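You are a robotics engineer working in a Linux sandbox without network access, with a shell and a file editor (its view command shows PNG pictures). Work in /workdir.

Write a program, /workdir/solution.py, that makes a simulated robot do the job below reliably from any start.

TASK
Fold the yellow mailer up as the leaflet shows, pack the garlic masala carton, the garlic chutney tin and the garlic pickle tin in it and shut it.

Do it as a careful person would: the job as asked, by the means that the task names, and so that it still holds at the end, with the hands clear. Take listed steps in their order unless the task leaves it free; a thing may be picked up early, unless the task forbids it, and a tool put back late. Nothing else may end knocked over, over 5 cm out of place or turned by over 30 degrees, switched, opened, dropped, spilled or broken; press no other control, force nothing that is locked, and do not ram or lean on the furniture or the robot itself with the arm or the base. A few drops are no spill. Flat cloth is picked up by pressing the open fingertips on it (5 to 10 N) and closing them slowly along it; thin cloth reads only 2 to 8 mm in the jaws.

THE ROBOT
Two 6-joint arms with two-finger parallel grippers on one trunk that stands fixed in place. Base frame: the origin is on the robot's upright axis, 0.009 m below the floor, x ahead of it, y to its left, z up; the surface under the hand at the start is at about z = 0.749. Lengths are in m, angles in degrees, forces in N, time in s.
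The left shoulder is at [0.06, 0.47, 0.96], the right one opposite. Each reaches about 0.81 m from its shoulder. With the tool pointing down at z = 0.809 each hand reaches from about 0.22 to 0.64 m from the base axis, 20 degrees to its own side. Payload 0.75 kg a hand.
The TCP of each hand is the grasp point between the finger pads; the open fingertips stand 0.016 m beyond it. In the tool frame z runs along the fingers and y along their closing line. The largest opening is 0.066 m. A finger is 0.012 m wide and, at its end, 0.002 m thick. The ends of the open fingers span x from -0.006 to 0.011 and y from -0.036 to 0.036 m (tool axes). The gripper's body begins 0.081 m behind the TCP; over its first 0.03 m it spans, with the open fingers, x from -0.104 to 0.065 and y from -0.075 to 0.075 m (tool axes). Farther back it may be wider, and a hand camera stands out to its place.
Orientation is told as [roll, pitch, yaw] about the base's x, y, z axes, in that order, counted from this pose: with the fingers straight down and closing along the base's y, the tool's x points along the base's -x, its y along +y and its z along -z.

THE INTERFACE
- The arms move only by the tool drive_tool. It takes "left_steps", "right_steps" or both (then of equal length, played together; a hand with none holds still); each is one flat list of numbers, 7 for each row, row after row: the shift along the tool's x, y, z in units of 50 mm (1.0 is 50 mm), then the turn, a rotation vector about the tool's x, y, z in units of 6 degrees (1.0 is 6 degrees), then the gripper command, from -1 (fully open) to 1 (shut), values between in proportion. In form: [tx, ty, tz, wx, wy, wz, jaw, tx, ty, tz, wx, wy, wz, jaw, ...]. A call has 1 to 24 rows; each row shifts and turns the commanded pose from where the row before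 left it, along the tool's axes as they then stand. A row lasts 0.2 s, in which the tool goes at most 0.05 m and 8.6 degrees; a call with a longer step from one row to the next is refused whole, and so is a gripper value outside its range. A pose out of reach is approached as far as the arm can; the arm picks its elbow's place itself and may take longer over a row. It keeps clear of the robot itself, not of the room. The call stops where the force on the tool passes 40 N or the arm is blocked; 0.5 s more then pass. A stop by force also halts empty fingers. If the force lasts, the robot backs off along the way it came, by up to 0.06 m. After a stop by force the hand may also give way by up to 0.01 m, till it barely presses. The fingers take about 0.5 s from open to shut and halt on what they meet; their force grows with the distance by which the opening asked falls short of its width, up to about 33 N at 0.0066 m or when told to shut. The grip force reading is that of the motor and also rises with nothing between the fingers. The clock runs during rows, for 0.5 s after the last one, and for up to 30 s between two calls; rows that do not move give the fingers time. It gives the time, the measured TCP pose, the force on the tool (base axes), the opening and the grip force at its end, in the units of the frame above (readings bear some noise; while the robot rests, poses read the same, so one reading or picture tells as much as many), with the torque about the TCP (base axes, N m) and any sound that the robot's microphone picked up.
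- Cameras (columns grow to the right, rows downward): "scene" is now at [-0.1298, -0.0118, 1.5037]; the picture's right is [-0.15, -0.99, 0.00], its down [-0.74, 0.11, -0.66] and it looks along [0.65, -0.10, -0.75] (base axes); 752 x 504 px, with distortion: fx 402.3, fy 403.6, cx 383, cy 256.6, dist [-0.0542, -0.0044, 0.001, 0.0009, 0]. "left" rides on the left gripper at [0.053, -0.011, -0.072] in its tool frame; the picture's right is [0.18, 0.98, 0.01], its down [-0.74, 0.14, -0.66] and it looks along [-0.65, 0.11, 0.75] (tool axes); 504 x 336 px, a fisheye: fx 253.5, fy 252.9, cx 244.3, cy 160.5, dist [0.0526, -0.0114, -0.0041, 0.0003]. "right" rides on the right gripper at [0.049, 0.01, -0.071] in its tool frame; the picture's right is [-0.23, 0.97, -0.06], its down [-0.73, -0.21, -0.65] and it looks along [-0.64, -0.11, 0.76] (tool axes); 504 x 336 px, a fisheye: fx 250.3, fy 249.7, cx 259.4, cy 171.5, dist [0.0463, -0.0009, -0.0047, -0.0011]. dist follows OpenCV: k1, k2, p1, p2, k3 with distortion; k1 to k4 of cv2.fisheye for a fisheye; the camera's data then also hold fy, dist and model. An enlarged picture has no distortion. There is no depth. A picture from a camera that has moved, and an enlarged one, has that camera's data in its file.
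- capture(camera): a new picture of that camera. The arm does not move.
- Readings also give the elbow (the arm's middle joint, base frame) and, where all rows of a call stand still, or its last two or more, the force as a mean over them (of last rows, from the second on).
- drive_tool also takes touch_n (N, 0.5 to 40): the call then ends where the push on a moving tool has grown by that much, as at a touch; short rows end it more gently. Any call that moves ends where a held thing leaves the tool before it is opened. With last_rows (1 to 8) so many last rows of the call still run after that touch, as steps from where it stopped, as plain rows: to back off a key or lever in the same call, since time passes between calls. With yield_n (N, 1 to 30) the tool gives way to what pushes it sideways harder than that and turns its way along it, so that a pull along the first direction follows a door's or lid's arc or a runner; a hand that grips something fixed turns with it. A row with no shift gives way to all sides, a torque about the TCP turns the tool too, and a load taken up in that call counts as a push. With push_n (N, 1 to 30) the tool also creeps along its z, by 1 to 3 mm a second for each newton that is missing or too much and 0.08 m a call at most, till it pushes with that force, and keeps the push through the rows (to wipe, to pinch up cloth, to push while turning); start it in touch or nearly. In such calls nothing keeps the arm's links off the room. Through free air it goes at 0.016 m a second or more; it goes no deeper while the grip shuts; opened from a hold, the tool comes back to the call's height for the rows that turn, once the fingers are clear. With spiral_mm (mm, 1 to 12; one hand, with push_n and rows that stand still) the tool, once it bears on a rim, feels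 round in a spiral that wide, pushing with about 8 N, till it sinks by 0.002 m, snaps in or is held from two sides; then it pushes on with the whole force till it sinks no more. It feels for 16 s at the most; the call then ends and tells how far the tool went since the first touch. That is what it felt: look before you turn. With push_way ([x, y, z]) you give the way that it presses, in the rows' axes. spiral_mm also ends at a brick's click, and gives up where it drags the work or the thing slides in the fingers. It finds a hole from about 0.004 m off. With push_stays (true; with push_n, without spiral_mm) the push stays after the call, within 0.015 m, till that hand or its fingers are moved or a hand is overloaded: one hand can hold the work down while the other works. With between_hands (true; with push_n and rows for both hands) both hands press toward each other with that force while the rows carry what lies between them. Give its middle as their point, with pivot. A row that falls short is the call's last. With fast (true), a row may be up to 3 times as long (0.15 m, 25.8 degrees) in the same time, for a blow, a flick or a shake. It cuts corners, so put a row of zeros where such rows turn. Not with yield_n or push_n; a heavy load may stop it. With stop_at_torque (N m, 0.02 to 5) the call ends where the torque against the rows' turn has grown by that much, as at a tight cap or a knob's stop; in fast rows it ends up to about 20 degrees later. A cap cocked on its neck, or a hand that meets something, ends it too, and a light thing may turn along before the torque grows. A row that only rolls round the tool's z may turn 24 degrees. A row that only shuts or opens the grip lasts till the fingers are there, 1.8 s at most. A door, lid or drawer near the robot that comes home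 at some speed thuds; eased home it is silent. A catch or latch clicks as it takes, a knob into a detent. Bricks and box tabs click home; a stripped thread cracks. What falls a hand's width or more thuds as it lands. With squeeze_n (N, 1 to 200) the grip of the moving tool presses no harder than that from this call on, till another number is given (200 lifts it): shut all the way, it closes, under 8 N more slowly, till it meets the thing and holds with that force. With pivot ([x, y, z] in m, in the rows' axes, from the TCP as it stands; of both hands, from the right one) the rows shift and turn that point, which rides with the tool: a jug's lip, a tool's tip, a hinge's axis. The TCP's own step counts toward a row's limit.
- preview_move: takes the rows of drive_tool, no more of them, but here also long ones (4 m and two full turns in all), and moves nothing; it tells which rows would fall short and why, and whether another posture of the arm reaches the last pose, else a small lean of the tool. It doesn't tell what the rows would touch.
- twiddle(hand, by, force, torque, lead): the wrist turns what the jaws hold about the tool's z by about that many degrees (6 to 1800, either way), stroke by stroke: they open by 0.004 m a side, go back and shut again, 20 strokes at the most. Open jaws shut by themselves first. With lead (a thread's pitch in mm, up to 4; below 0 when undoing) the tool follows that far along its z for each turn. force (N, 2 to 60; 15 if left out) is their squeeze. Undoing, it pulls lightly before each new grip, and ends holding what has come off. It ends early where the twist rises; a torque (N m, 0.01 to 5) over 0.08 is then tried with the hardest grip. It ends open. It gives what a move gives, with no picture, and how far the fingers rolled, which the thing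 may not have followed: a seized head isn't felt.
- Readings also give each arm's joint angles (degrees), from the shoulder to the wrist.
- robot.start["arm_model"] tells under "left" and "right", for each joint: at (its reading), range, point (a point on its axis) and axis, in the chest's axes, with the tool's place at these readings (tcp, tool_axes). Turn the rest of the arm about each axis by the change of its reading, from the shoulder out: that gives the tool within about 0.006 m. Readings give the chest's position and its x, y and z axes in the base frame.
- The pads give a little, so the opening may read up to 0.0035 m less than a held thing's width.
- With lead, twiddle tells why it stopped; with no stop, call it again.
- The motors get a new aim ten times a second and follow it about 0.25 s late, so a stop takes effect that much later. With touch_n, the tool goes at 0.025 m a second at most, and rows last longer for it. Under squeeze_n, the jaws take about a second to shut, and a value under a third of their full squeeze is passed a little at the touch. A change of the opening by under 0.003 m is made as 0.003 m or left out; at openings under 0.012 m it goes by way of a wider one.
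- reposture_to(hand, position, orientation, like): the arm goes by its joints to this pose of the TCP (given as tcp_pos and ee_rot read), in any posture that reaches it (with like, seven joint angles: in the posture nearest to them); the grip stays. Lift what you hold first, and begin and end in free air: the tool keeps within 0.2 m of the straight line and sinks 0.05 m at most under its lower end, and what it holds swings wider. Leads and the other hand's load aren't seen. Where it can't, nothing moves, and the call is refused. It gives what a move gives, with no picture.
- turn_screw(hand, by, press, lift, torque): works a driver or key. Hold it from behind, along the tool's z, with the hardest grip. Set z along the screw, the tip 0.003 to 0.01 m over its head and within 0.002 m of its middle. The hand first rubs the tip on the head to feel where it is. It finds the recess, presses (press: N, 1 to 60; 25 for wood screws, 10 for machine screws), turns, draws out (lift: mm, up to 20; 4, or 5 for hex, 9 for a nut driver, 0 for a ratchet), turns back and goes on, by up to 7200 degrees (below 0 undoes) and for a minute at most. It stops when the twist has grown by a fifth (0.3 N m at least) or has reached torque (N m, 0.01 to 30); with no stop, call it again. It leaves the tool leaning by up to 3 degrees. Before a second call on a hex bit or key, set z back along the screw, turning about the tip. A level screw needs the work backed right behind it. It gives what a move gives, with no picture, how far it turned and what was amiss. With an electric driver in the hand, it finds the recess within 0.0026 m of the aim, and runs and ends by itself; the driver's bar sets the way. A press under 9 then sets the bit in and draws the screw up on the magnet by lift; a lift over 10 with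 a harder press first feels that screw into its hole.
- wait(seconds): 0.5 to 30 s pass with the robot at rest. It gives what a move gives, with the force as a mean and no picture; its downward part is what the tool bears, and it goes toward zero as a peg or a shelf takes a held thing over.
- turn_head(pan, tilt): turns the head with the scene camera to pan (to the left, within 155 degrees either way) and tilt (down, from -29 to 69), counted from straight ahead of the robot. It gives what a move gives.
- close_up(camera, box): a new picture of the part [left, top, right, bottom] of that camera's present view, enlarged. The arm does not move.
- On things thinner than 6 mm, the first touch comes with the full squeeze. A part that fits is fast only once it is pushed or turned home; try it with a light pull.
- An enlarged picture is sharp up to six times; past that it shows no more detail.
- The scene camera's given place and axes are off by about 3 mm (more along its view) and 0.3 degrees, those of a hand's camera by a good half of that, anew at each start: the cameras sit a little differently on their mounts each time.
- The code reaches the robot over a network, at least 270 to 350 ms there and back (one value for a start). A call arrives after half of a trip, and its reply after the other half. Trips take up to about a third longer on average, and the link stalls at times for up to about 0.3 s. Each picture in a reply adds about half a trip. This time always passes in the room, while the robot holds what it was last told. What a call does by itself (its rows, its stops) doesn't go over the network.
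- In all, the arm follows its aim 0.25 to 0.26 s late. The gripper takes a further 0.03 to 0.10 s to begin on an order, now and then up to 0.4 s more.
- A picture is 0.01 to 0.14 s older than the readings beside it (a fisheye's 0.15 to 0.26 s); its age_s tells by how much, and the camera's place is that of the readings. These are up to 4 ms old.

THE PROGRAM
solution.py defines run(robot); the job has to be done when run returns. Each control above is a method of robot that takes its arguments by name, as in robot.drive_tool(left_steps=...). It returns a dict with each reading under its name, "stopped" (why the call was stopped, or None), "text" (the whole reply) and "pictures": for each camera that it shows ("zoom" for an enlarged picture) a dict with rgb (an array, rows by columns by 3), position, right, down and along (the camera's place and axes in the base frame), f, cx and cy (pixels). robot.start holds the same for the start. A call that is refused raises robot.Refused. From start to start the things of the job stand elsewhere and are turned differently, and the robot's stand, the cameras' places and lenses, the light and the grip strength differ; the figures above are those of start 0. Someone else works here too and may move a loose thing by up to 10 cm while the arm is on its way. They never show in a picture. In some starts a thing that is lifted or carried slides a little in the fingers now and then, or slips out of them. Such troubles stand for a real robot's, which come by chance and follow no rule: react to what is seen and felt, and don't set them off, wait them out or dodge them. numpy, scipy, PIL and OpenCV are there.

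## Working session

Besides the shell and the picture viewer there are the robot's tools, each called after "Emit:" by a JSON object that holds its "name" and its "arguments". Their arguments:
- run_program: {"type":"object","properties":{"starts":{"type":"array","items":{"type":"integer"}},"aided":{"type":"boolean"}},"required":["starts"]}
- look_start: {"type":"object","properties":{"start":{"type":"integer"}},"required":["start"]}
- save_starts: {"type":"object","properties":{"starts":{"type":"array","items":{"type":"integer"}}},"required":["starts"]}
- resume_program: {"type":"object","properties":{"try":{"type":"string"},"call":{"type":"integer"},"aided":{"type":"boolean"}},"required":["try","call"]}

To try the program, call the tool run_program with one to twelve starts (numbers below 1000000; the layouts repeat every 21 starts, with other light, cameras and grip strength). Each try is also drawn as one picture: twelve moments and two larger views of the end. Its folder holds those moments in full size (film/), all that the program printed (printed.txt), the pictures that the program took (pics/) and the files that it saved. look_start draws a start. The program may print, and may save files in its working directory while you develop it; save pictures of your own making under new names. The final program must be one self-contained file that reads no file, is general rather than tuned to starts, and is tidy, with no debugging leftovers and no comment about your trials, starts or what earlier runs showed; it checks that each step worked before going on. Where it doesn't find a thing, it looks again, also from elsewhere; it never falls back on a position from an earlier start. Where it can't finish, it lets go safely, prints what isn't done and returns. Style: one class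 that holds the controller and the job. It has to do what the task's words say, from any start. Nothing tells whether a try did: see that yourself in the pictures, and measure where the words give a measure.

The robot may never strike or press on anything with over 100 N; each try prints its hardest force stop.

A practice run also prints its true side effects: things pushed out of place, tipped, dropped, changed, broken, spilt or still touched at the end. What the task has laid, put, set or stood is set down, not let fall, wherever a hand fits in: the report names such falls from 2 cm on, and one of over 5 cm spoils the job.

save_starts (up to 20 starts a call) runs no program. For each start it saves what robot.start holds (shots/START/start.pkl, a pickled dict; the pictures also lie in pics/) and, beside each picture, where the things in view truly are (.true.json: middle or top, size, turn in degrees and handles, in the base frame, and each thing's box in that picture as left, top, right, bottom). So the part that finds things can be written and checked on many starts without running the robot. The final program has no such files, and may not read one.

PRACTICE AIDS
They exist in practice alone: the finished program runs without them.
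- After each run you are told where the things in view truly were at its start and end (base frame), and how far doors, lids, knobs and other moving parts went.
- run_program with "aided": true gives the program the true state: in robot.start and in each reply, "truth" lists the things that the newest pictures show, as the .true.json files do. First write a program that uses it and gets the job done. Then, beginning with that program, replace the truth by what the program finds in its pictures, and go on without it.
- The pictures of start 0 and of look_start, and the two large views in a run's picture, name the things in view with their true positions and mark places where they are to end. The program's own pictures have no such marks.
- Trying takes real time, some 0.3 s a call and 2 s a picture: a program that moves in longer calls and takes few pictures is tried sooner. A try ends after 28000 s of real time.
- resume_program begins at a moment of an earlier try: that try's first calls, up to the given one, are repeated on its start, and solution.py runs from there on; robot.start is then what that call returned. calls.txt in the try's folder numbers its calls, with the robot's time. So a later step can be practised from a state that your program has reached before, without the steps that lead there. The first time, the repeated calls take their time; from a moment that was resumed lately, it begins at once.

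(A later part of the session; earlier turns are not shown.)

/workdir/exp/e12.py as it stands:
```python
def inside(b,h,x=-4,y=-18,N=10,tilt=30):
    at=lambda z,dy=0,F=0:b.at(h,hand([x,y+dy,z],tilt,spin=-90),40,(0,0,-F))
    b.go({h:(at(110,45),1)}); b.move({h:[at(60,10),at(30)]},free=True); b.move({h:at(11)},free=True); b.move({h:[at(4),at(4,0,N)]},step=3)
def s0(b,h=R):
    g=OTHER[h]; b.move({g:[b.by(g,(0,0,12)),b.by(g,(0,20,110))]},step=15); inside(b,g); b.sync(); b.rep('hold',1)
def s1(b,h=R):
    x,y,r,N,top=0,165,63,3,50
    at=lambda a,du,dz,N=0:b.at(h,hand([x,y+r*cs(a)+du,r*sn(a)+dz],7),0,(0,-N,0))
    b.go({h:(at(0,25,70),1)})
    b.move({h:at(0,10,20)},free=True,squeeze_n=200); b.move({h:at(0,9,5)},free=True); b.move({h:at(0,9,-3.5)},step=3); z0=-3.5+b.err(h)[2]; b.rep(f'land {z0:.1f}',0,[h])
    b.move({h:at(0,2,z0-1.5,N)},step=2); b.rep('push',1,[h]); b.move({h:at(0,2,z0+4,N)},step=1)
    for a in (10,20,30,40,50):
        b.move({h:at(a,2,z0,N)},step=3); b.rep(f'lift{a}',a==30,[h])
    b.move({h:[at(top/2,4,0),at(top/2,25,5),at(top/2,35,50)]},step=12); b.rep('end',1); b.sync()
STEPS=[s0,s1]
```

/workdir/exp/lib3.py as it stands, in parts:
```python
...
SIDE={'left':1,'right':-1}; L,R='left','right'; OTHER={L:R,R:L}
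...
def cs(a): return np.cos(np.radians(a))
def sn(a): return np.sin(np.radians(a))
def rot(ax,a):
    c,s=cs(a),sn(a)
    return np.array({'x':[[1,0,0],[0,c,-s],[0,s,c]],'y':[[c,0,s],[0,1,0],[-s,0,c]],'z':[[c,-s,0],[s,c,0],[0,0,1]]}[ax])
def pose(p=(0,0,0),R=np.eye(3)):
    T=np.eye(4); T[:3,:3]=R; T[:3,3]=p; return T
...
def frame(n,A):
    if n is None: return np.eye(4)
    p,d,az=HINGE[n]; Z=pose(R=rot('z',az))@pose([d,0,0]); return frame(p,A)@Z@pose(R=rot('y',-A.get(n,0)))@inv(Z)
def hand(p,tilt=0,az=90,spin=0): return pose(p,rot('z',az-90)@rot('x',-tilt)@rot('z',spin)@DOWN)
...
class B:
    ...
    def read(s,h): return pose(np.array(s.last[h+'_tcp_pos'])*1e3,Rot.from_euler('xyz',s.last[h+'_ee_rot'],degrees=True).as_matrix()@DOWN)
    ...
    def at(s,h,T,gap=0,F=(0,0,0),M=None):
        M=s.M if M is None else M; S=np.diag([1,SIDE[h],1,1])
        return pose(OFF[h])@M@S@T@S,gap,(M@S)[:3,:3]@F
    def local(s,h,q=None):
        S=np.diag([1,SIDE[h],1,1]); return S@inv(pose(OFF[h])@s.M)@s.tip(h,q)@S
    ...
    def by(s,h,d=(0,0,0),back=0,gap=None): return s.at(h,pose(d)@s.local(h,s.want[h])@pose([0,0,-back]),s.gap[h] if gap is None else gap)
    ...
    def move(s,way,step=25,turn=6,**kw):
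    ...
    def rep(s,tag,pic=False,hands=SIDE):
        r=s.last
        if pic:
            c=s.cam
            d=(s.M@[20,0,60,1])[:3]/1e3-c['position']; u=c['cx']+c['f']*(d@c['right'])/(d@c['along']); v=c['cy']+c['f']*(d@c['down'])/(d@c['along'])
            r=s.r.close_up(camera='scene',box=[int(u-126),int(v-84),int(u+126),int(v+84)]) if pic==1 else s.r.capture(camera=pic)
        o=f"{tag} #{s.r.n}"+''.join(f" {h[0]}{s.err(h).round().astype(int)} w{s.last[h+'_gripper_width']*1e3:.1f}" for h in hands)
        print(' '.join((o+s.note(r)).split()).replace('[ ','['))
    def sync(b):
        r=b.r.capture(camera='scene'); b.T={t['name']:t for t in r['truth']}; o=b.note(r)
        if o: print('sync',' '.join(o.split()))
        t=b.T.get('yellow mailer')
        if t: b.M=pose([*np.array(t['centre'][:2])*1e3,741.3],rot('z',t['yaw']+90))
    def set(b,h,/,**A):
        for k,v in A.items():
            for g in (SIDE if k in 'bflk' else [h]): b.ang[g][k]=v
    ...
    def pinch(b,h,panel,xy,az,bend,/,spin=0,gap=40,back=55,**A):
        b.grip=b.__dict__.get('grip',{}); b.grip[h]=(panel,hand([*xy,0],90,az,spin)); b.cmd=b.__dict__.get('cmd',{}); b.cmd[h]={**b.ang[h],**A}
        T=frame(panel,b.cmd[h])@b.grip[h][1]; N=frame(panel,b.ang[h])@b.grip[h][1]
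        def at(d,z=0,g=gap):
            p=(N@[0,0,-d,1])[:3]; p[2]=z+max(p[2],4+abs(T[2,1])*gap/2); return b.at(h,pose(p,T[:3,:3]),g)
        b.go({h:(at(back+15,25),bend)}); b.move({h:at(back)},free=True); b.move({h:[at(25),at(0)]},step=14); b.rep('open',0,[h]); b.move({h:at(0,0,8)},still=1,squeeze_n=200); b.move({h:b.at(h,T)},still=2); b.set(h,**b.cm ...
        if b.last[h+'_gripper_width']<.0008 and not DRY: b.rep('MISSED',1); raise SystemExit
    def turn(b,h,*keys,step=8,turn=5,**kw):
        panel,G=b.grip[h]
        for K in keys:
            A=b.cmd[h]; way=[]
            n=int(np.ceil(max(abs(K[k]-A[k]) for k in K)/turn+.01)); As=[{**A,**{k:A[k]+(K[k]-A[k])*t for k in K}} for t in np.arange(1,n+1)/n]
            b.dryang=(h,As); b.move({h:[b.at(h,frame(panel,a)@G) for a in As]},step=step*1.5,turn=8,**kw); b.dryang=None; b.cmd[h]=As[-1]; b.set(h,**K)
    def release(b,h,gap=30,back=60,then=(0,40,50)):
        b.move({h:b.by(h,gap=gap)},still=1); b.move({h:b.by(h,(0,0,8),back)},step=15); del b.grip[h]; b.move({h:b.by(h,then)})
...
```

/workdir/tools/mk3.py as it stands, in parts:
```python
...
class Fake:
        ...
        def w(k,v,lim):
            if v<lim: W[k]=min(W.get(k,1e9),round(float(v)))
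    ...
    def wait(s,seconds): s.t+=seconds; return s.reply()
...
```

Emit:
{"name": "resume_program", "arguments": {"try": "034_start3", "call": 182, "aided": true}}

```text
start 3: the program ran to its end; ended at 503 s after 23 calls; force stops 0; side effects: parcel is still touched; picture: runs/035_start3/film.png
truly, at the start (base frame, m): yellow mailer middle [0.341, 0.027, 0.741], turned -94.0 degrees; garlic masala carton middle [0.335, 0.349, 0.75], turned -116.0 degrees; yellow mailer inside top [0.345, 0.027, 0.743], turned -94.0 degrees; garlic chutney tin middle [0.393, -0.288, 0.749], turned -113.0 degrees; garlic pickle tin middle [0.505, -0.345, 0.751], turned 167.0 degrees; yellow mailer left outer wall middle [0.35, 0.157, 0.741], turned to 0.0 degrees (shut 90.0, open 0.0); yellow mailer left wall top middle [0.353, 0.192, 0.741], turned to 0.0 degrees (shut 90.0, open 0.0); yellow mailer left front ear middle [0.258, 0.156, 0.741], turned to -0.0 degrees (shut 90.0, open 0.0); yellow mailer right inner wall middle [0.328, -0.171, 0.741], turned to 0.0 degrees (shut 90.0, open 0.0); yellow mailer right wall top middle [0.33, -0.137, 0.741], turned to 0.0 degrees (shut 90.0, open 0.0); yellow mailer front wall middle [0.249, 0.034, 0.741], turned to 0.0 degrees (shut 90.0, open 0.0); yellow mailer left back ear middle [0.441, 0.143, 0.741], turned to 0.0 degrees (shut 90.0, open 0.0); yellow mailer right outer wall middle [0.332, -0.102, 0.741], turned to 0.0 degrees (shut 90.0, open 0.0); yellow mailer left inner wall middle [0.355, 0.226, 0.741], turned to 0.0 degrees (shut 90.0, open 0.0); yellow mailer back wall middle [0.434, 0.021, 0.741], turned to -0.0 degrees (shut 90.0, open 0.0); yellow mailer right front ear middle [0.241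, -0.089, 0.741], turned to -0.0 degrees (shut 90.0, open 0.0)
truly, at the end (base frame, m): yellow mailer middle [0.339, -0.001, 0.741], turned -91.0 degrees; garlic masala carton middle [0.335, 0.349, 0.75], turned -116.0 degrees; yellow mailer inside top [0.343, -0.001, 0.743], turned -91.0 degrees; garlic chutney tin middle [0.399, -0.447, 0.749], turned -112.0 degrees; garlic pickle tin middle [0.505, -0.345, 0.751], turned 167.0 degrees; yellow mailer front wall middle [0.273, 0.001, 0.772], turned to 81.8 degrees (shut 90.0, open 0.0); yellow mailer back wall middle [0.408, -0.002, 0.772], turned to 76.6 degrees (shut 90.0, open 0.0); yellow mailer right front ear middle [0.298, -0.099, 0.775], turned to 80.9 degrees (shut 90.0, open 0.0); yellow mailer right back ear middle [0.379, -0.102, 0.777], turned to 78.2 degrees (shut 90.0, open 0.0); yellow mailer right inner wall middle [0.335, -0.199, 0.75], turned to 0.9 degrees (shut 90.0, open 0.0); yellow mailer right outer wall middle [0.337, -0.131, 0.741], turned to -0.0 degrees (shut 90.0, open 0.0); yellow mailer left front ear middle [0.302, 0.099, 0.775], turned to 81.1 degrees (shut 90.0, open 0.0); yellow mailer left back ear middle [0.384, 0.099, 0.777], turned to 77.6 degrees (shut 90.0, open 0.0); yellow mailer right wall top middle [0.336, -0.165, 0.742], turned to 13.0 degrees (shut 90.0, open 0.0); yellow mailer lid middle [0.429, -0.002, 0.861], turned to -0.3 degrees (shut 90.0, open 0.0); yellow mailer left outer wall middle [0.342, 0.129, 0.741], turned to 0.0 degrees (shut 90.0, open 0.0)
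truly, parts that move: yellow mailer left outer wall turns from 90 (shut) to 0 (open) degrees: 0 at the start, -1.8 to 0.6 on the way, 0 at the end; yellow mailer left wall top turns from 90 (shut) to 0 (open) degrees: 0 at the start, 0 to 1.7 on the way, 1.3 at the end; yellow mailer left front ear turns from 90 (shut) to 0 (open) degrees: -0 at the start, -0 to 136.2 on the way, 81.1 at the end; yellow mailer right inner wall turns from 90 (shut) to 0 (open) degrees: 0 at the start, 0 to 15 on the way, 0.9 at the end; yellow mailer right wall top turns from 90 (shut) to 0 (open) degrees: 0 at the start, 0 to 33.5 on the way, 13 at the end; yellow mailer front wall turns from 90 (shut) to 0 (open) degrees: 0 at the start, 0 to 83 on the way, 81.8 at the end; yellow mailer left back ear turns from 90 (shut) to 0 (open) degrees: 0 at the start, -1.1 to 130.7 on the way, 77.6 at the end; yellow mailer right outer wall turns from 90 (shut) to 0 (open) degrees: 0 at the start, -0.3 to 4.7 on the way, -0 at the end
sync M[-1 1 0] y-0
hold #189 l[0 -1 -1] w39.8 r[-2 0 -2] w29.9 M[0 0 0] y-0
MARK s0 189
land -1.3 #193 r[1 -1 2] w0.0 M[0 0 0] y-0
push #195 r[1 6 1] w0.0 M[0 0 0] y-0
lift10 #197 r[1 -1 -2] w0.0 M[0 0 0] y-0 Ri2 Ro2 Rt2
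lift20 #198 r[1 1 -2] w0.0 M[0 0 0] y-0 Ro5 Rt4
lift30 #200 r[1 2 -2] w0.0 M[0 0 0] y-0 Ri8 Rt9
lift40 #201 r[1 2 -2] w0.0 M[0 0 0] y-0 Ri15 Ro2 Rt19
lift50 #202 r[1 0 0] w0.0 M[0 0 0] y-0 Rt34
end #204 l[0 -1 -1] w39.8 r[1 4 -2] w0.0 M[0 0 0] y-0 Ri1 Rt13
sync M[0 0 0] y-0
MARK s1 205
```

```bash
cd /workdir && cat >> exp/e12.py <<'EOF'
def lead(b,h,A,r=45,N=4,gap=62,x=-12,lean=8,tilt=0):
    th=A['o']+A['t']+A['i']; T=frame('i',A)
    if th<115: p=(T@[x,228,-1.5,1])[:3]+[0,(60-r)*sn(25)+2,-(60-r)*cs(25)]
    else: p=(T@[x,168+r,-2,1])[:3]
    F=np.array([0,-sn(max(th,90)),cs(max(th,90))])*N
    return b.at(h,pose(p,rot('y',-lean))@hand([0,0,0],tilt)@pose([0,gap/2,0]),gap,F),F
def s2(b,h=R):
    g=OTHER[h]; H=b.local(g,b.want[g]); u=b.ang[h]['t']+b.ang[h]['i']
    T,_=lead(b,h,dict(o=0,t=u,i=0),50,0); up=lambda T,d:(pose((b.M[:3,:3]*[1,SIDE[h],1])@d)@T[0],*T[1:])
    b.move({h:up(T,(0,25,40))}); b.move({h:up(T,(0,12,0))},free=True)
    last=dict(o=0,t=u,i=0)
    for o,t,i in ((0,u,0),(0,45,0),(0,70,10),(25,70,10),(50,70,10),(70,75,10),(88,80,10),(90,90,20),(90,90,45)):
        A=dict(o=o,t=t,i=i); W=[lead(b,h,{k:last[k]+(A[k]-last[k])*f for k in A},50 if o<1 else 45) for f in (.33,.67,1)]; last=A; b.set(h,**A)
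        b.move({h:[w[0] for w in W],g:[b.at(g,H,40,(0,.7*w[1][1],-10)) for w in W]},step=8); b.rep(f'{o},{t:.0f},{i}',1)
STEPS=[s0,s1,s2]
EOF
export OMP_NUM_THREADS=1; python tools/mk3.py exp/e12.py 035_start3 s1
```

```text
resume 035_start3 call 205
<l rail-l 5, r fing-ri -1> 0,14,0 | <l rail-l 5> 0,45,0 | <l rail-l 5> 0,70,10 | <l rail-l 5, r fing-ri -1> 25,70,10 | <l rail-l 5, hands 19> 50,70,10 | <l rail-l 5, hands 2> 70,75,10 | <l rail-l 5, hands 1> 88,80,10 | <l rail-l 5, hands 1> 90,90,20 | <l rail-l 5, hands 4> 90,90,45 | MARK s2
time 20
```

```bash
cd /workdir && python - <<'EOF'
s=open('exp/e12.py').read()
s=s.replace("x=-12,lean=8,tilt=0):\n    th=A['o']+A['t']+A['i']; T=frame('i',A)","x=-12,lean=8):\n    th=A['o']+A['t']+A['i']; T=frame('i',A); tilt=np.interp(th,(110,150,190,250),(0,16,16,0))")
s=s.replace("    g=OTHER[h]; H=b.local(g,b.want[g]); u=","""    g=OTHER[h]; at=lambda z,F=0:b.at(g,hand([-10,52,z],11,spin=-90),40,(0,0,-F))
    b.move({g:[b.by(g,(0,0,15)),at(20)]},step=12); b.move({g:at(11)},free=True); b.move({g:[at(4),at(4,10)]},step=3)
    H=b.local(g,b.want[g]); u=""")
open('exp/e12.py','w').write(s)
EOF
export OMP_NUM_THREADS=1; python tools/mk3.py exp/e12.py 035_start3 s1
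```

```text
resume 035_start3 call 205
<r fing-ri -1> 0,14,0 | 0,45,0 | 0,70,10 | <r fing-ri -1> 25,70,10 | 50,70,10 | 70,75,10 | <hands 7> 88,80,10 | <hands 5> 90,90,20 | <hands 4> 90,90,45 | MARK s2
time 27
```

```bash
cd /workdir && sed -i 's/(0,16,16,0)/(0,24,24,0)/; s/gap=62/gap=66/; s/hand(\[-10,52,z\],11/hand([-10,56,z],14/; s/50 if o<1 else 45/50 if o<1 else 42/' exp/e12.py && export OMP_NUM_THREADS=1; python tools/mk3.py exp/e12.py 035_start3 s1
```

```text
resume 035_start3 call 205
<r fing-ri -1> 0,14,0 | 0,45,0 | 0,70,10 | <r fing-ri -1> 25,70,10 | 50,70,10 | 70,75,10 | 88,80,10 | <hands 24> 90,90,20 | <hands 11> 90,90,45 | MARK s2
time 27
```

Emit:
{"name": "resume_program", "arguments": {"try": "035_start3", "call": 205, "aided": true}}

```text
start 3: the program ran to its end; ended at 534 s after 23 calls; force stops 0; side effects: parcel is still touched; picture: runs/036_start3/film.png
truly, at the start (base frame, m): yellow mailer middle [0.341, 0.027, 0.741], turned -94.0 degrees; garlic masala carton middle [0.335, 0.349, 0.75], turned -116.0 degrees; yellow mailer inside top [0.345, 0.027, 0.743], turned -94.0 degrees; garlic chutney tin middle [0.393, -0.288, 0.749], turned -113.0 degrees; garlic pickle tin middle [0.505, -0.345, 0.751], turned 167.0 degrees; yellow mailer left outer wall middle [0.35, 0.157, 0.741], turned to 0.0 degrees (shut 90.0, open 0.0); yellow mailer left wall top middle [0.353, 0.192, 0.741], turned to 0.0 degrees (shut 90.0, open 0.0); yellow mailer left front ear middle [0.258, 0.156, 0.741], turned to -0.0 degrees (shut 90.0, open 0.0); yellow mailer right inner wall middle [0.328, -0.171, 0.741], turned to 0.0 degrees (shut 90.0, open 0.0); yellow mailer right wall top middle [0.33, -0.137, 0.741], turned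 to 0.0 degrees (shut 90.0, open 0.0); yellow mailer front wall middle [0.249, 0.034, 0.741], turned to 0.0 degrees (shut 90.0, open 0.0); yellow mailer left back ear middle [0.441, 0.143, 0.741], turned to 0.0 degrees (shut 90.0, open 0.0); yellow mailer right outer wall middle [0.332, -0.102, 0.741], turned to 0.0 degrees (shut 90.0, open 0.0); yellow mailer left inner wall middle [0.355, 0.226, 0.741], turned to 0.0 degrees (shut 90.0, open 0.0); yellow mailer back wall middle [0.434, 0.021, 0.741], turned to -0.0 degrees (shut 90.0, open 0.0); yellow mailer right front ear middle [0.241, -0.089, 0.741], turned to -0.0 degrees (shut 90.0, open 0.0)
truly, at the end (base frame, m): yellow mailer middle [0.338, 0.002, 0.741], turned -92.0 degrees; garlic masala carton middle [0.335, 0.349, 0.75], turned -116.0 degrees; yellow mailer inside top [0.342, 0.002, 0.743], turned -92.0 degrees; garlic chutney tin middle [0.399, -0.447, 0.749], turned -112.0 degrees; garlic pickle tin middle [0.505, -0.345, 0.751], turned 167.0 degrees; yellow mailer right front ear middle [0.296, -0.096, 0.775], turned to 80.9 degrees (shut 90.0, open 0.0); yellow mailer right outer wall middle [0.334, -0.128, 0.741], turned to 0.0 degrees (shut 90.0, open 0.0); yellow mailer right back ear middle [0.377, -0.1, 0.777], turned to 78.1 degrees (shut 90.0, open 0.0); yellow mailer left front ear middle [0.302, 0.102, 0.775], turned to 81.1 degrees (shut 90.0, open 0.0); yellow mailer right wall top middle [0.333, -0.162, 0.744], turned to 43.4 degrees (shut 90.0, open 0.0); yellow mailer left back ear middle [0.383, 0.102, 0.777], turned to 77.6 degrees (shut 90.0, open 0.0); yellow mailer right inner wall middle [0.332, -0.187, 0.767], turned to -0.5 degrees (shut 90.0, open 0.0); yellow mailer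 left outer wall middle [0.342, 0.132, 0.741], turned to 0.0 degrees (shut 90.0, open 0.0); yellow mailer front wall middle [0.272, 0.004, 0.772], turned to 81.8 degrees (shut 90.0, open 0.0); yellow mailer back wall middle [0.407, 0.0, 0.772], turned to 76.4 degrees (shut 90.0, open 0.0); yellow mailer left wall top middle [0.343, 0.167, 0.741], turned to 1.2 degrees (shut 90.0, open 0.0)
truly, parts that move: yellow mailer left outer wall turns from 90 (shut) to 0 (open) degrees: 0 at the start, 0 to 0 on the way, 0 at the end; yellow mailer left wall top turns from 90 (shut) to 0 (open) degrees: 0 at the start, 0 to 1.3 on the way, 1.2 at the end; yellow mailer left front ear turns from 90 (shut) to 0 (open) degrees: -0 at the start, -0 to 81.1 on the way, 81.1 at the end; yellow mailer right inner wall turns from 90 (shut) to 0 (open) degrees: 0 at the start, -0.5 to 15 on the way, -0.5 at the end; yellow mailer right wall top turns from 90 (shut) to 0 (open) degrees: 0 at the start, 0 to 82.9 on the way, 43.4 at the end; yellow mailer front wall turns from 90 (shut) to 0 (open) degrees: 0 at the start, 0 to 81.9 on the way, 81.8 at the end; yellow mailer left back ear turns from 90 (shut) to 0 (open) degrees: 0 at the start, 0 to 77.7 on the way, 77.6 at the end; yellow mailer right outer wall turns from 90 (shut) to 0 (open) degrees: 0 at the start, 0 to 13.7 on the way, 0 at the end
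0,14,0 #212 l[-2 1 -2] w39.5 r[-1 -4 0] w64.5 M[-1 3 0] y-0
0,45,0 #214 l[-2 1 -2] w39.5 r[-1 -4 0] w64.5 M[-1 3 0] y-0 Ri13 Rt32
0,70,10 #216 l[-2 1 -2] w39.5 r[-1 -10 2] w65.5 M[-1 3 0] y-0 Rt71
25,70,10 #218 l[-2 1 -2] w39.5 r[-5 -9 0] w65.5 M[-1 3 0] y-1 Ro14 Rt83
50,70,10 #220 l[-2 1 -2] w39.5 r[-7 -7 -2] w65.5 M[-1 2 0] y-1 Ri-0 Ro0 Rt44
70,75,10 #222 l[-2 1 -2] w39.5 r[-7 -2 -4] w65.5 M[-1 2 0] y-1
88,80,10 #224 l[-2 1 -2] w39.5 r[-5 4 -7] w65.5 M[-1 2 0] y-1
90,90,20 #226 l[-3 1 -2] w39.8 r[-2 8 -8] w65.5 M[-1 2 0] y-1
90,90,45 #228 l[-3 3 -2] w39.8 r[2 13 -7] w65.5 M[-1 3 0] y-1
MARK s2 228
```

```bash
cd /workdir && python tools/mont.py v/a.png 2 700 runs/036_start3/pics/*2{5,6}[0-9]_zoom.png 2>/dev/null; ls runs/036_start3/pics/ | grep png; cat tools/mont.py
```

```text
251_scene.png
258_zoom.png
260_zoom.png
262_zoom.png
264_zoom.png
266_zoom.png
268_zoom.png
271_zoom.png
273_zoom.png
275_zoom.png
import sys
from PIL import Image, ImageDraw
# usage: mont.py out cols width files...
out,cols,w=sys.argv[1],int(sys.argv[2]),int(sys.argv[3]); fs=sys.argv[4:]
ims=[Image.open(f).convert('RGB') for f in fs]
h=int(w*ims[0].height/ims[0].width)
M=Image.new('RGB',(cols*w,h*((len(ims)+cols-1)//cols)))
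for i,(im,f) in enumerate(zip(ims,fs)):
    im=im.resize((w,h),Image.LANCZOS); ImageDraw.Draw(im).text((3,3),f.split('/')[-1][:-4],fill=(255,255,255))
    M.paste(im,(i%cols*w,i//cols*h))
M.save(out)
```

```bash
cd /workdir && P=runs/036_start3/pics; python tools/mont.py v/a.png 2 600 $P/260_zoom.png $P/262_zoom.png $P/264_zoom.png $P/266_zoom.png
```

```text
(no output)
```

View /workdir/v/a.png

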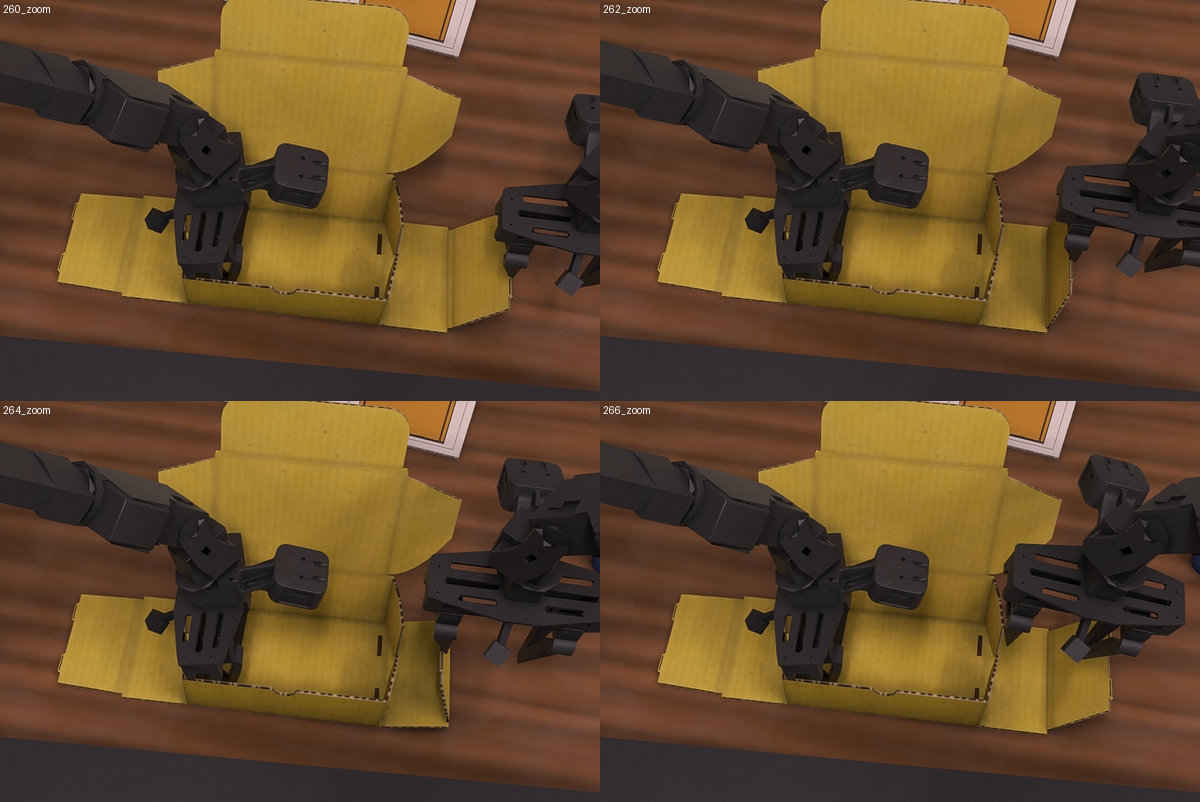

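```bash
cd /workdir && cat >> exp/e12.py <<'EOF'
def up(b,h,T,d): return (pose((b.M[:3,:3]*[1,SIDE[h],1])@d)@T[0],*T[1:])
def s3(b,h=R):
    g=OTHER[h]; b.move({h:[b.by(h,(0,0,60)),b.by(h,(0,150,60))],g:b.at(g,b.local(g,b.want[g]),40,(0,0,-10))}); b.sync()
    if DRY: b.set(h,o=0,t=43,i=0)
    b.pinch(h,'i',(-5,206),100,1,back=45); b.rep('pinched',0); b.turn(h,dict(o=45,t=45)); b.rep('45',1); b.turn(h,dict(o=92,t=33)); b.rep('90',1); b.wait(10); b.turn(h,dict(o=54,t=40)); b.release(h,back=40,then=(0,0,5)); b.sync()
def s4(b,h=R):
    g=OTHER[h]; H=b.local(g,b.want[g]); last={k:b.ang[h][k] for k in 'oti'}
    T,_=lead(b,h,last,42,0); b.move({h:[up(b,h,T,(0,25,40)),up(b,h,T,(0,20,0))]},free=True)
    for o,t,i in ((70,52,3),(82,62,6),(88,80,10),(90,90,20),(90,90,45)):
        A=dict(o=o,t=t,i=i); W=[lead(b,h,{k:last[k]+(A[k]-last[k])*f for k in A},42,2.5 if o>80 else 1) for f in (.33,.67,1)]; last=A; b.set(h,**A)
        b.move({h:[w[0] for w in W]},step=8); b.rep(f'{o},{t:.0f},{i}',1)
STEPS=[s3,s4]
EOF
sed -i 's/(110,150,190,250),(0,24,24,0)/(190,250),(24,0)/; s/if th<115:/if th<85:/' exp/e12.py
export OMP_NUM_THREADS=1; python tools/mk3.py exp/e12.py 036_start3 s2
```

```text
resume 036_start3 call 228
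<hands 15> open | pinched | <r sing 14> 45 | <hands 0> 90 | <hands 1> MARK s3
70,52,3 | 82,62,6 | 88,80,10 | <hands 24> 90,90,20 | <hands 11> 90,90,45 | MARK s4
time 50
```

```bash
cd /workdir && cat > exp/e13.py <<'EOF'
def up(b,h,T,d): return (pose((b.M[:3,:3]*[1,SIDE[h],1])@d)@T[0],*T[1:])
def lead(b,h,o,u,N,r=42,x=-10,lean=8):
    t=min(90,u*.85); A=dict(o=o,t=t,i=u-t); th=o+u; T=frame('i',A); tilt=np.interp(th,(90,150,180,215),(42,26,24,0))
    if th<73: p=(T@[x,228,-1.5,1])[:3]+[0,1-(60-r)*cs(73),-(60-r)*sn(73)]
    else: p=(T@[x,168+r,-2,1])[:3]
    gap=np.clip((p[2]-4)/sn(42),0,56) if th<180 else min(56,(102-p[1])/cs(tilt))
    F=np.array([0,-sn(max(th,73)),cs(max(th,73))])*N*[1,th<180,1]; b.set(h,**A)
    return b.at(h,pose(p,rot('y',-lean))@hand([0,0,0],tilt)@pose([0,gap/2,0]),gap,F)
def s3(b,h=R):
    g=OTHER[h]; H=b.local(g,b.want[g]); b.move({h:[b.by(h,(0,0,60)),b.by(h,(0,150,60))],g:b.at(g,H,40,(0,0,-10))}); b.sync()
    u=43 if DRY else b.ang[h]['t']+b.ang[h]['i']
    T=lead(b,h,0,u,0); b.move({h:[up(b,h,T,(0,40,40)),up(b,h,T,(0,15,0))]},free=True); last=np.array([0,u,0])
    for k in ((0,u,0),(5,70,3),(30,70,4),(60,72,4),(85,78,4),(90,100,4)):
        b.move({h:[lead(b,h,*(last+(k-last)*f)) for f in (.33,.67,1)],g:b.at(g,H,40,(0,-.6*k[2]*sn(k[0]+k[1]),-10))},step=8); last=np.array(k); b.rep(f'{k}',1)
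def s4(b,h=R):
    g=OTHER[h]; b.move({g:[b.by(g,(0,0,12)),b.by(g,(0,10,90)),b.by(g,(0,110,110))]},step=20); b.rep('free',0); last=np.array((90,100,4))
    for k in ((90,125,4),(90,150,3),(90,170,0)):
        b.move({h:[lead(b,h,*(last+(k-last)*f)) for f in (.33,.67,1)]},step=6); last=np.array(k); b.rep(f'{k}',1)
    b.move({h:b.at(h,pose([-10,94.7,20],rot('y',-8))@hand([0,0,0]))},still=3,squeeze_n=200); b.rep('shut',1); print(b.last['text'][-200:])
    b.move({h:b.by(h,gap=30)},still=2); b.rep('open',1)
STEPS=[s3,s4]
EOF
export OMP_NUM_THREADS=1; python tools/mk3.py exp/e13.py 036_start3 s2
```

```text
resume 036_start3 call 228
<hands 15> (0, 43, 0) | <r fing-ri -1> (5, 70, 3) | (30, 70, 4) | (60, 72, 4) | (85, 78, 4) | <hands 14> (90, 100, 4) | MARK s3
<hands 9> free | (90, 125, 4) | (90, 150, 3) | <r fing-rfe -1> (90, 170, 0) | <r fing-ri -1> shut | 
open | MARK s4
time 29
```

Emit:
{"name": "resume_program", "arguments": {"try": "036_start3", "call": 228, "aided": true}}

```text
start 3: the program ran to its end; ended at 571 s after 26 calls; force stops 0; side effects: parcel right inner is still touched; picture: runs/037_start3/film.png
truly, at the start (base frame, m): yellow mailer middle [0.341, 0.027, 0.741], turned -94.0 degrees; garlic masala carton middle [0.335, 0.349, 0.75], turned -116.0 degrees; yellow mailer inside top [0.345, 0.027, 0.743], turned -94.0 degrees; garlic chutney tin middle [0.393, -0.288, 0.749], turned -113.0 degrees; garlic pickle tin middle [0.505, -0.345, 0.751], turned 167.0 degrees; yellow mailer left outer wall middle [0.35, 0.157, 0.741], turned to 0.0 degrees (shut 90.0, open 0.0); yellow mailer left wall top middle [0.353, 0.192, 0.741], turned to 0.0 degrees (shut 90.0, open 0.0); yellow mailer left front ear middle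 [0.258, 0.156, 0.741], turned to -0.0 degrees (shut 90.0, open 0.0); yellow mailer right inner wall middle [0.328, -0.171, 0.741], turned to 0.0 degrees (shut 90.0, open 0.0); yellow mailer right wall top middle [0.33, -0.137, 0.741], turned to 0.0 degrees (shut 90.0, open 0.0); yellow mailer front wall middle [0.249, 0.034, 0.741], turned to 0.0 degrees (shut 90.0, open 0.0); yellow mailer left back ear middle [0.441, 0.143, 0.741], turned to 0.0 degrees (shut 90.0, open 0.0); yellow mailer right outer wall middle [0.332, -0.102, 0.741], turned to 0.0 degrees (shut 90.0, open 0.0); yellow mailer left inner wall middle [0.355, 0.226, 0.741], turned to 0.0 degrees (shut 90.0, open 0.0); yellow mailer back wall middle [0.434, 0.021, 0.741], turned to -0.0 degrees (shut 90.0, open 0.0); yellow mailer right front ear middle [0.241, -0.089, 0.741], turned to -0.0 degrees (shut 90.0, open 0.0)
truly, at the end (base frame, m): yellow mailer middle [0.34, 0.017, 0.741], turned -93.0 degrees; garlic masala carton middle [0.335, 0.349, 0.75], turned -116.0 degrees; yellow mailer inside top [0.344, 0.017, 0.743], turned -93.0 degrees; garlic chutney tin middle [0.399, -0.447, 0.749], turned -112.0 degrees; garlic pickle tin middle [0.505, -0.345, 0.751], turned 167.0 degrees; yellow mailer right front ear middle [0.296, -0.077, 0.775], turned to 86.1 degrees (shut 90.0, open 0.0); yellow mailer right inner wall middle [0.333, -0.111, 0.761], turned to 3.9 degrees (shut 90.0, open 0.0); yellow mailer right outer wall middle [0.333, -0.113, 0.741], turned to -0.0 degrees (shut 90.0, open 0.0); yellow mailer right back ear middle [0.377, -0.081, 0.777], turned to 86.3 degrees (shut 90.0, open 0.0); yellow mailer right wall top middle [0.332, -0.141, 0.743], turned to 146.3 degrees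 (shut 90.0, open 0.0); yellow mailer left lid wing middle [0.437, 0.123, 0.862], turned to 0.5 degrees (shut 90.0, open 0.0); yellow mailer left front ear middle [0.306, 0.12, 0.775], turned to 77.3 degrees (shut 90.0, open 0.0); yellow mailer front wall middle [0.274, 0.021, 0.772], turned to 81.7 degrees (shut 90.0, open 0.0); yellow mailer left back ear middle [0.388, 0.116, 0.777], turned to 77.5 degrees (shut 90.0, open 0.0); yellow mailer right lid wing middle [0.426, -0.098, 0.862], turned to 0.0 degrees (shut 90.0, open 0.0); yellow mailer back wall middle [0.409, 0.014, 0.772], turned to 76.1 degrees (shut 90.0, open 0.0)
truly, parts that move: yellow mailer left outer wall turns from 90 (shut) to 0 (open) degrees: 0 at the start, 0 to 0 on the way, 0 at the end; yellow mailer left wall top turns from 90 (shut) to 0 (open) degrees: 0 at the start, 0 to 1.2 on the way, 1.1 at the end; yellow mailer left front ear turns from 90 (shut) to 0 (open) degrees: -0 at the start, -0 to 81.1 on the way, 77.3 at the end; yellow mailer right inner wall turns from 90 (shut) to 0 (open) degrees: 0 at the start, -0.5 to 13.6 on the way, 3.9 at the end; yellow mailer right wall top turns from 90 (shut) to 0 (open) degrees: 0 at the start, 0 to 153.5 on the way, 146.3 at the end; yellow mailer front wall turns from 90 (shut) to 0 (open) degrees: 0 at the start, 0 to 81.8 on the way, 81.7 at the end; yellow mailer left back ear turns from 90 (shut) to 0 (open) degrees: 0 at the start, 0 to 77.6 on the way, 77.5 at the end; yellow mailer right outer wall turns from 90 (shut) to 0 (open) degrees: 0 at the start, -4.8 to 13.7 on the way, -0 at the end
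sync M[-1 3 0] y-1
(0, 42.9, 0) #233 l[-3 0 -2] w39.8 r[1 0 -1] w33.8 M[0 1 0] y0 Lfe79
(5, 70, 3) #235 l[-3 1 -2] w39.8 r[-2 -6 2] w55.6 M[0 1 0] y0 Ri4 Ro5 Rt70
(30, 70, 4) #237 l[-3 0 -2] w39.8 r[-6 -9 2] w55.9 M[-1 1 0] y0 Ri2 Ro2 Rt59
(60, 72, 4) #239 l[-3 0 -2] w39.8 r[-7 -1 -4] w55.9 M[-1 1 0] y0 Ri7 Ro10 Rt88
(85, 78, 4) #241 l[-4 1 -2] w39.8 r[-5 5 -8] w55.9 M[-1 2 0] y0 Rt123
(90, 100, 4) #243 l[-3 3 -2] w39.8 r[-4 5 -7] w55.6 M[0 4 0] y0 Rbe83 Rfe83 Ro-0 Rt138
MARK s3 243
free #244 l[2 -1 2] w39.8 r[-4 5 -7] w55.6 M[-1 5 0] y0
(90, 125, 4) #246 l[1 -1 2] w39.8 r[-3 4 -6] w45.8 M[0 9 0] y-1
(90, 150, 3) #248 l[1 -1 2] w39.8 r[-3 1 -4] w33.5 M[1 13 0] y-1 Rbe89 Rfe89 Rt148
(90, 170, 0) #250 l[1 -1 2] w39.8 r[-2 -3 2] w22.9 M[1 15 1] y-1 t1 Ro-2
shut #252 l[1 -1 2] w39.8 r[-2 -5 7] w20.3 M[1 15 3] y-1 t1 Rbe87 Rfe87 Ri2 Ro-5 Rt154
ts allow a turn about the tool's z of: [110.0, -240.0]
chest position: [-0.0001, 0.0001, 0.96]
chest axes: [[1.0, 0.0, 0.0001], [0.0, 1.0, -0.0001], [-0.0001, 0.0001, 1.0]]
head pan, tilt: [6.2, 61.3]
open #254 l[1 -1 2] w39.8 r[-2 -6 7] w30.4 M[1 15 0] y-1 Ro-0 Rt146
MARK s4 254
```

```bash
cd /workdir && cat > tools/last.sh <<'EOF'
#!/bin/bash
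# last.sh first count [cols] [width]: montage of zoom pictures of the newest run
d=$(ls -d /workdir/runs/* | tail -1)
python /workdir/tools/mont.py /workdir/v/a.png ${3:-2} ${4:-560} $(ls $d/pics/*_${5:-zoom}.png | sort -V | tail -n +$1 | head -$2)
EOF
chmod +x tools/last.sh; tools/last.sh 2 4
```

```text
(no output)
```

View /workdir/v/a.png

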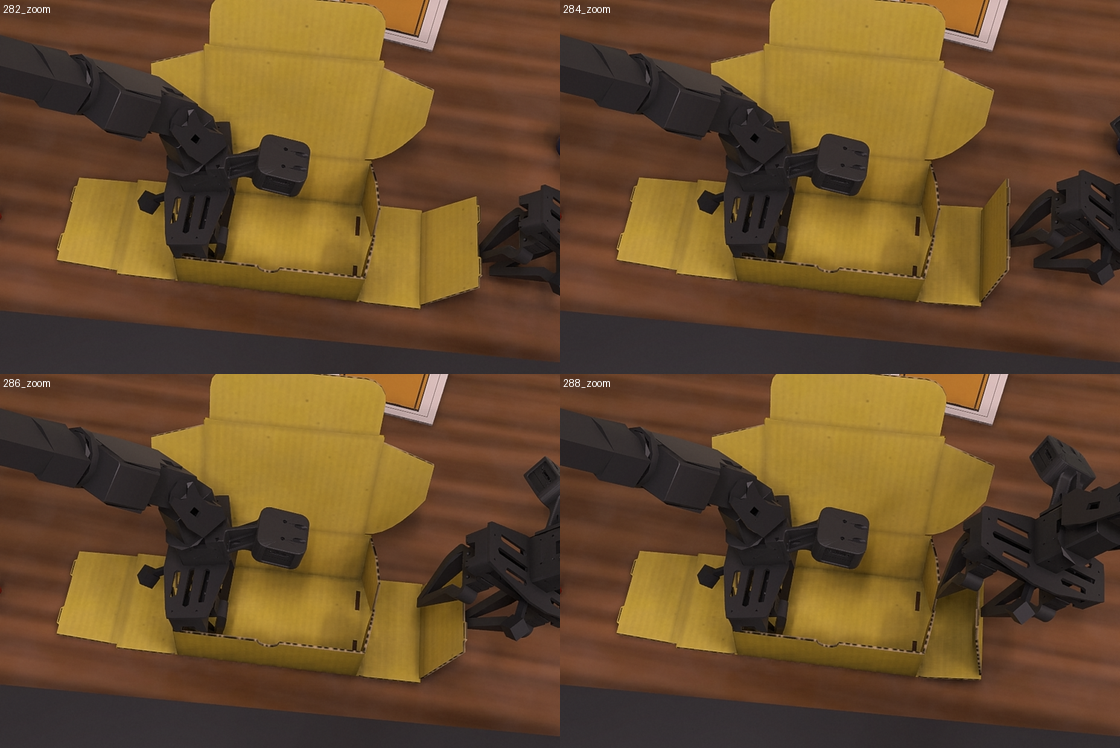

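```bash
cd /workdir && python - <<'EOF'
s=open('exp/e13.py').read()
s=s.replace("""    u=43 if DRY else b.ang[h]['t']+b.ang[h]['i']
    T=lead(b,h,0,u,0); b.move({h:[up(b,h,T,(0,40,40)),up(b,h,T,(0,15,0))]},free=True); last=np.array([0,u,0])
    for k in ((0,u,0),(5,70,3),(30,70,4),(60,72,4),(85,78,4),(90,100,4)):""",
"""    if DRY: b.set(h,o=0,t=43,i=0)
    b.pinch(h,'i',(-5,210),100,1,back=45); b.rep('pinched',0); b.turn(h,dict(o=45,t=30)); b.rep('45',0); b.turn(h,dict(o=95,t=5)); b.rep('90',1); b.wait(10); b.rep('held'); b.turn(h,dict(o=55,t=20)); b.release(h,back=35,then=(0,0,5)); b.sync()
def s3b(b,h=R):
    g=OTHER[h]; H=b.local(g,b.want[g]); o=b.ang[h]['o']; u=b.ang[h]['t']+b.ang[h]['i']
    T=lead(b,h,o,u,0); b.move({h:[up(b,h,T,(0,40,50)),up(b,h,T,(0,25,0))]},free=True); last=np.array([o,u,0])
    for k in ((o,u,0),(75,40,1),(88,60,2),(90,80,2.5),(90,100,3)):""")
s=s.replace("STEPS=[s3,s4]","STEPS=[s3,s3b,s4]").replace("(42,26,24,0)","(30,26,24,0)")
open('exp/e13.py','w').write(s)
EOF
export OMP_NUM_THREADS=1; python tools/mk3.py exp/e13.py 036_start3 s2
```

```text
resume 036_start3 call 228
<hands 15> open | pinched | 45 | <hands 23> 90 | held | <hands 25> MARK s3
(55, 20, 0) | (75, 40, 1) | (88, 60, 2) | (90, 80, 2.5) | <hands 14> (90, 100, 3) | MARK s3b
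<hands 9> free | (90, 125, 4) | (90, 150, 3) | <r fing-rfe -1> (90, 170, 0) | <r fing-ri -1> shut | 
open | MARK s4
time 62
```

Emit:
{"name": "resume_program", "arguments": {"try": "036_start3", "call": 228, "aided": true}}

```text
start 3: the program ran to its end; ended at 607 s after 39 calls; force stops 0; side effects: parcel right side is still touched; parcel right inner is still touched; picture: runs/038_start3/film.png
truly, at the start (base frame, m): yellow mailer middle [0.341, 0.027, 0.741], turned -94.0 degrees; garlic masala carton middle [0.335, 0.349, 0.75], turned -116.0 degrees; yellow mailer inside top [0.345, 0.027, 0.743], turned -94.0 degrees; garlic chutney tin middle [0.393, -0.288, 0.749], turned -113.0 degrees; garlic pickle tin middle [0.505, -0.345, 0.751], turned 167.0 degrees; yellow mailer left outer wall middle [0.35, 0.157, 0.741], turned to 0.0 degrees (shut 90.0, open 0.0); yellow mailer left wall top middle [0.353, 0.192, 0.741], turned to 0.0 degrees (shut 90.0, open 0.0); yellow mailer left front ear middle [0.258, 0.156, 0.741], turned to -0.0 degrees (shut 90.0, open 0.0); yellow mailer right inner wall middle [0.328, -0.171, 0.741], turned to 0.0 degrees (shut 90.0, open 0.0); yellow mailer right wall top middle [0.33, -0.137, 0.741], turned to 0.0 degrees (shut 90.0, open 0.0); yellow mailer front wall middle [0.249, 0.034, 0.741], turned to 0.0 degrees (shut 90.0, open 0.0); yellow mailer left back ear middle [0.441, 0.143, 0.741], turned to 0.0 degrees (shut 90.0, open 0.0); yellow mailer right outer wall middle [0.332, -0.102, 0.741], turned to 0.0 degrees (shut 90.0, open 0.0); yellow mailer left inner wall middle [0.355, 0.226, 0.741], turned to 0.0 degrees (shut 90.0, open 0.0); yellow mailer back wall middle [0.434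, 0.021, 0.741], turned to -0.0 degrees (shut 90.0, open 0.0); yellow mailer right front ear middle [0.241, -0.089, 0.741], turned to -0.0 degrees (shut 90.0, open 0.0)
truly, at the end (base frame, m): yellow mailer middle [0.338, 0.001, 0.741], turned -91.0 degrees; garlic masala carton middle [0.335, 0.349, 0.75], turned -116.0 degrees; yellow mailer inside top [0.342, 0.001, 0.743], turned -91.0 degrees; garlic chutney tin middle [0.399, -0.447, 0.749], turned -112.0 degrees; garlic pickle tin middle [0.505, -0.345, 0.751], turned 167.0 degrees; yellow mailer right inner wall middle [0.336, -0.076, 0.783], turned to 100.4 degrees (shut 90.0, open 0.0); yellow mailer right wall top middle [0.336, -0.096, 0.807], turned to 47.0 degrees (shut 90.0, open 0.0); yellow mailer right outer wall middle [0.336, -0.098, 0.773], turned to 88.8 degrees (shut 90.0, open 0.0); yellow mailer right front ear middle [0.296, -0.093, 0.776], turned to 89.3 degrees (shut 90.0, open 0.0); yellow mailer right back ear middle [0.376, -0.095, 0.776], turned to 89.3 degrees (shut 90.0, open 0.0); yellow mailer left lid wing middle [0.425, 0.11, 0.863], turned to 0.5 degrees (shut 90.0, open 0.0); yellow mailer front wall middle [0.271, 0.002, 0.772], turned to 79.4 degrees (shut 90.0, open 0.0); yellow mailer back wall middle [0.405, 0.0, 0.773], turned to 79.1 degrees (shut 90.0, open 0.0); yellow mailer right lid wing middle [0.421, -0.111, 0.863], turned to 0.0 degrees (shut 90.0, open 0.0); yellow mailer left front ear middle [0.299, 0.103, 0.776], turned to 75.7 degrees (shut 90.0, open 0.0); yellow mailer left back ear middle [0.381, 0.101, 0.776], turned to 77.5 degrees (shut 90.0, open 0.0)
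truly, parts that move: yellow mailer left outer wall turns from 90 (shut) to 0 (open) degrees: 0 at the start, 0 to 0.1 on the way, 0 at the end; yellow mailer left wall top turns from 90 (shut) to 0 (open) degrees: 0 at the start, 0 to 1.2 on the way, 1.2 at the end; yellow mailer left front ear turns from 90 (shut) to 0 (open) degrees: -0 at the start, -0 to 81.1 on the way, 75.7 at the end; yellow mailer right inner wall turns from 90 (shut) to 0 (open) degrees: 0 at the start, -8 to 112.3 on the way, 100.4 at the end; yellow mailer right wall top turns from 90 (shut) to 0 (open) degrees: 0 at the start, 0 to 66.4 on the way, 47 at the end; yellow mailer front wall turns from 90 (shut) to 0 (open) degrees: 0 at the start, 0 to 81.8 on the way, 79.4 at the end; yellow mailer left back ear turns from 90 (shut) to 0 (open) degrees: 0 at the start, 0 to 77.6 on the way, 77.5 at the end; yellow mailer right outer wall turns from 90 (shut) to 0 (open) degrees: 0 at the start, 0 to 92.3 on the way, 88.8 at the end
sync M[-1 3 0] y-1
open #234 r[-1 0 0] w39.5 M[0 0 0] y0
pinched #236 l[-3 2 -2] w39.5 r[0 -1 0] w1.8 M[0 0 0] y0 Ri2 Rt40
45 #237 l[-3 2 -2] w39.5 r[-4 3 -4] w1.8 M[-1 -1 0] y0 Ri-1 Ro37
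90 #239 l[-2 2 -2] w39.5 r[-3 2 0] w2.1 M[-1 0 0] y0 b74 f80 Rbe90 Rfe89 Ri-8 Ro90 Rt21
held #240 l[-2 2 -2] w39.5 r[-3 1 1] w2.1 M[-1 0 0] y0
sync M[-1 0 0] y0 Rfe81 Ri-1 Ro50 Rt33
MARK s3 245
(50.0, 32.1, 0) #248 l[-2 2 -2] w39.5 r[0 -2 0] w56.2 M[0 0 0] y0 Rbe78
(75, 40, 1) #250 l[-2 2 -2] w39.5 r[-2 0 -2] w56.2 M[0 0 0] y0 Rbe82 Rfe84 Ri2 Ro69 Rt52
(88, 60, 2) #252 l[-2 2 -2] w39.5 r[-2 1 -3] w56.2 M[0 0 0] y0 Rbe87 Rfe88 Ri4 Ro83 Rt66
(90, 80, 2.5) #254 l[-2 2 -2] w39.5 r[-2 0 -1] w56.4 M[0 0 0] y0 Rbe98 Rfe91 Ri27 Ro89 Rt59
(90, 100, 3) #256 l[-2 2 -2] w39.5 r[-2 0 0] w56.4 M[0 0 0] y0 Rbe102 Rfe100 Ri61 Ro92 Rt44
MARK s3b 256
free #257 l[3 -2 1] w39.8 r[-2 1 -2] w56.2 M[0 0 0] y0 Lfe76 Rbe98 Rfe95 Rt46
(90, 125, 4) #259 l[3 -2 1] w39.8 r[-2 -1 1] w45.8 M[0 -2 0] y0 Rbe94 Rfe92 Ri89 Rt39
(90, 150, 3) #261 l[3 -2 1] w39.8 r[-1 -5 10] w35.6 M[1 -1 0] y0 Ri105 Rt33
(90, 170, 0) #263 l[3 -2 1] w39.8 r[-1 -8 15] w30.2 M[1 -1 0] y0 b77 Rbe89 Rfe89 Ri110 Ro89
shut #265 l[3 -2 1] w39.8 r[0 -9 17] w25.7 M[1 0 0] y1 Rt37
s allow a turn about the tool's z of: [110.0, -240.0]
chest position: [-0.0003, -0.0001, 0.96]
chest axes: [[1.0, 0.0, 0.0003], [0.0, 1.0, 0.0001], [-0.0003, -0.0001, 1.0]]
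head pan, tilt: [6.2, 61.3]
open #267 l[3 -2 1] w39.8 r[0 -9 17] w28.3 M[1 -1 0] y1 b79 Ri100 Rt47
MARK s4 267
```

```bash
cd /workdir && tools/last.sh 6 6 2 600
```

```text
(no output)
```

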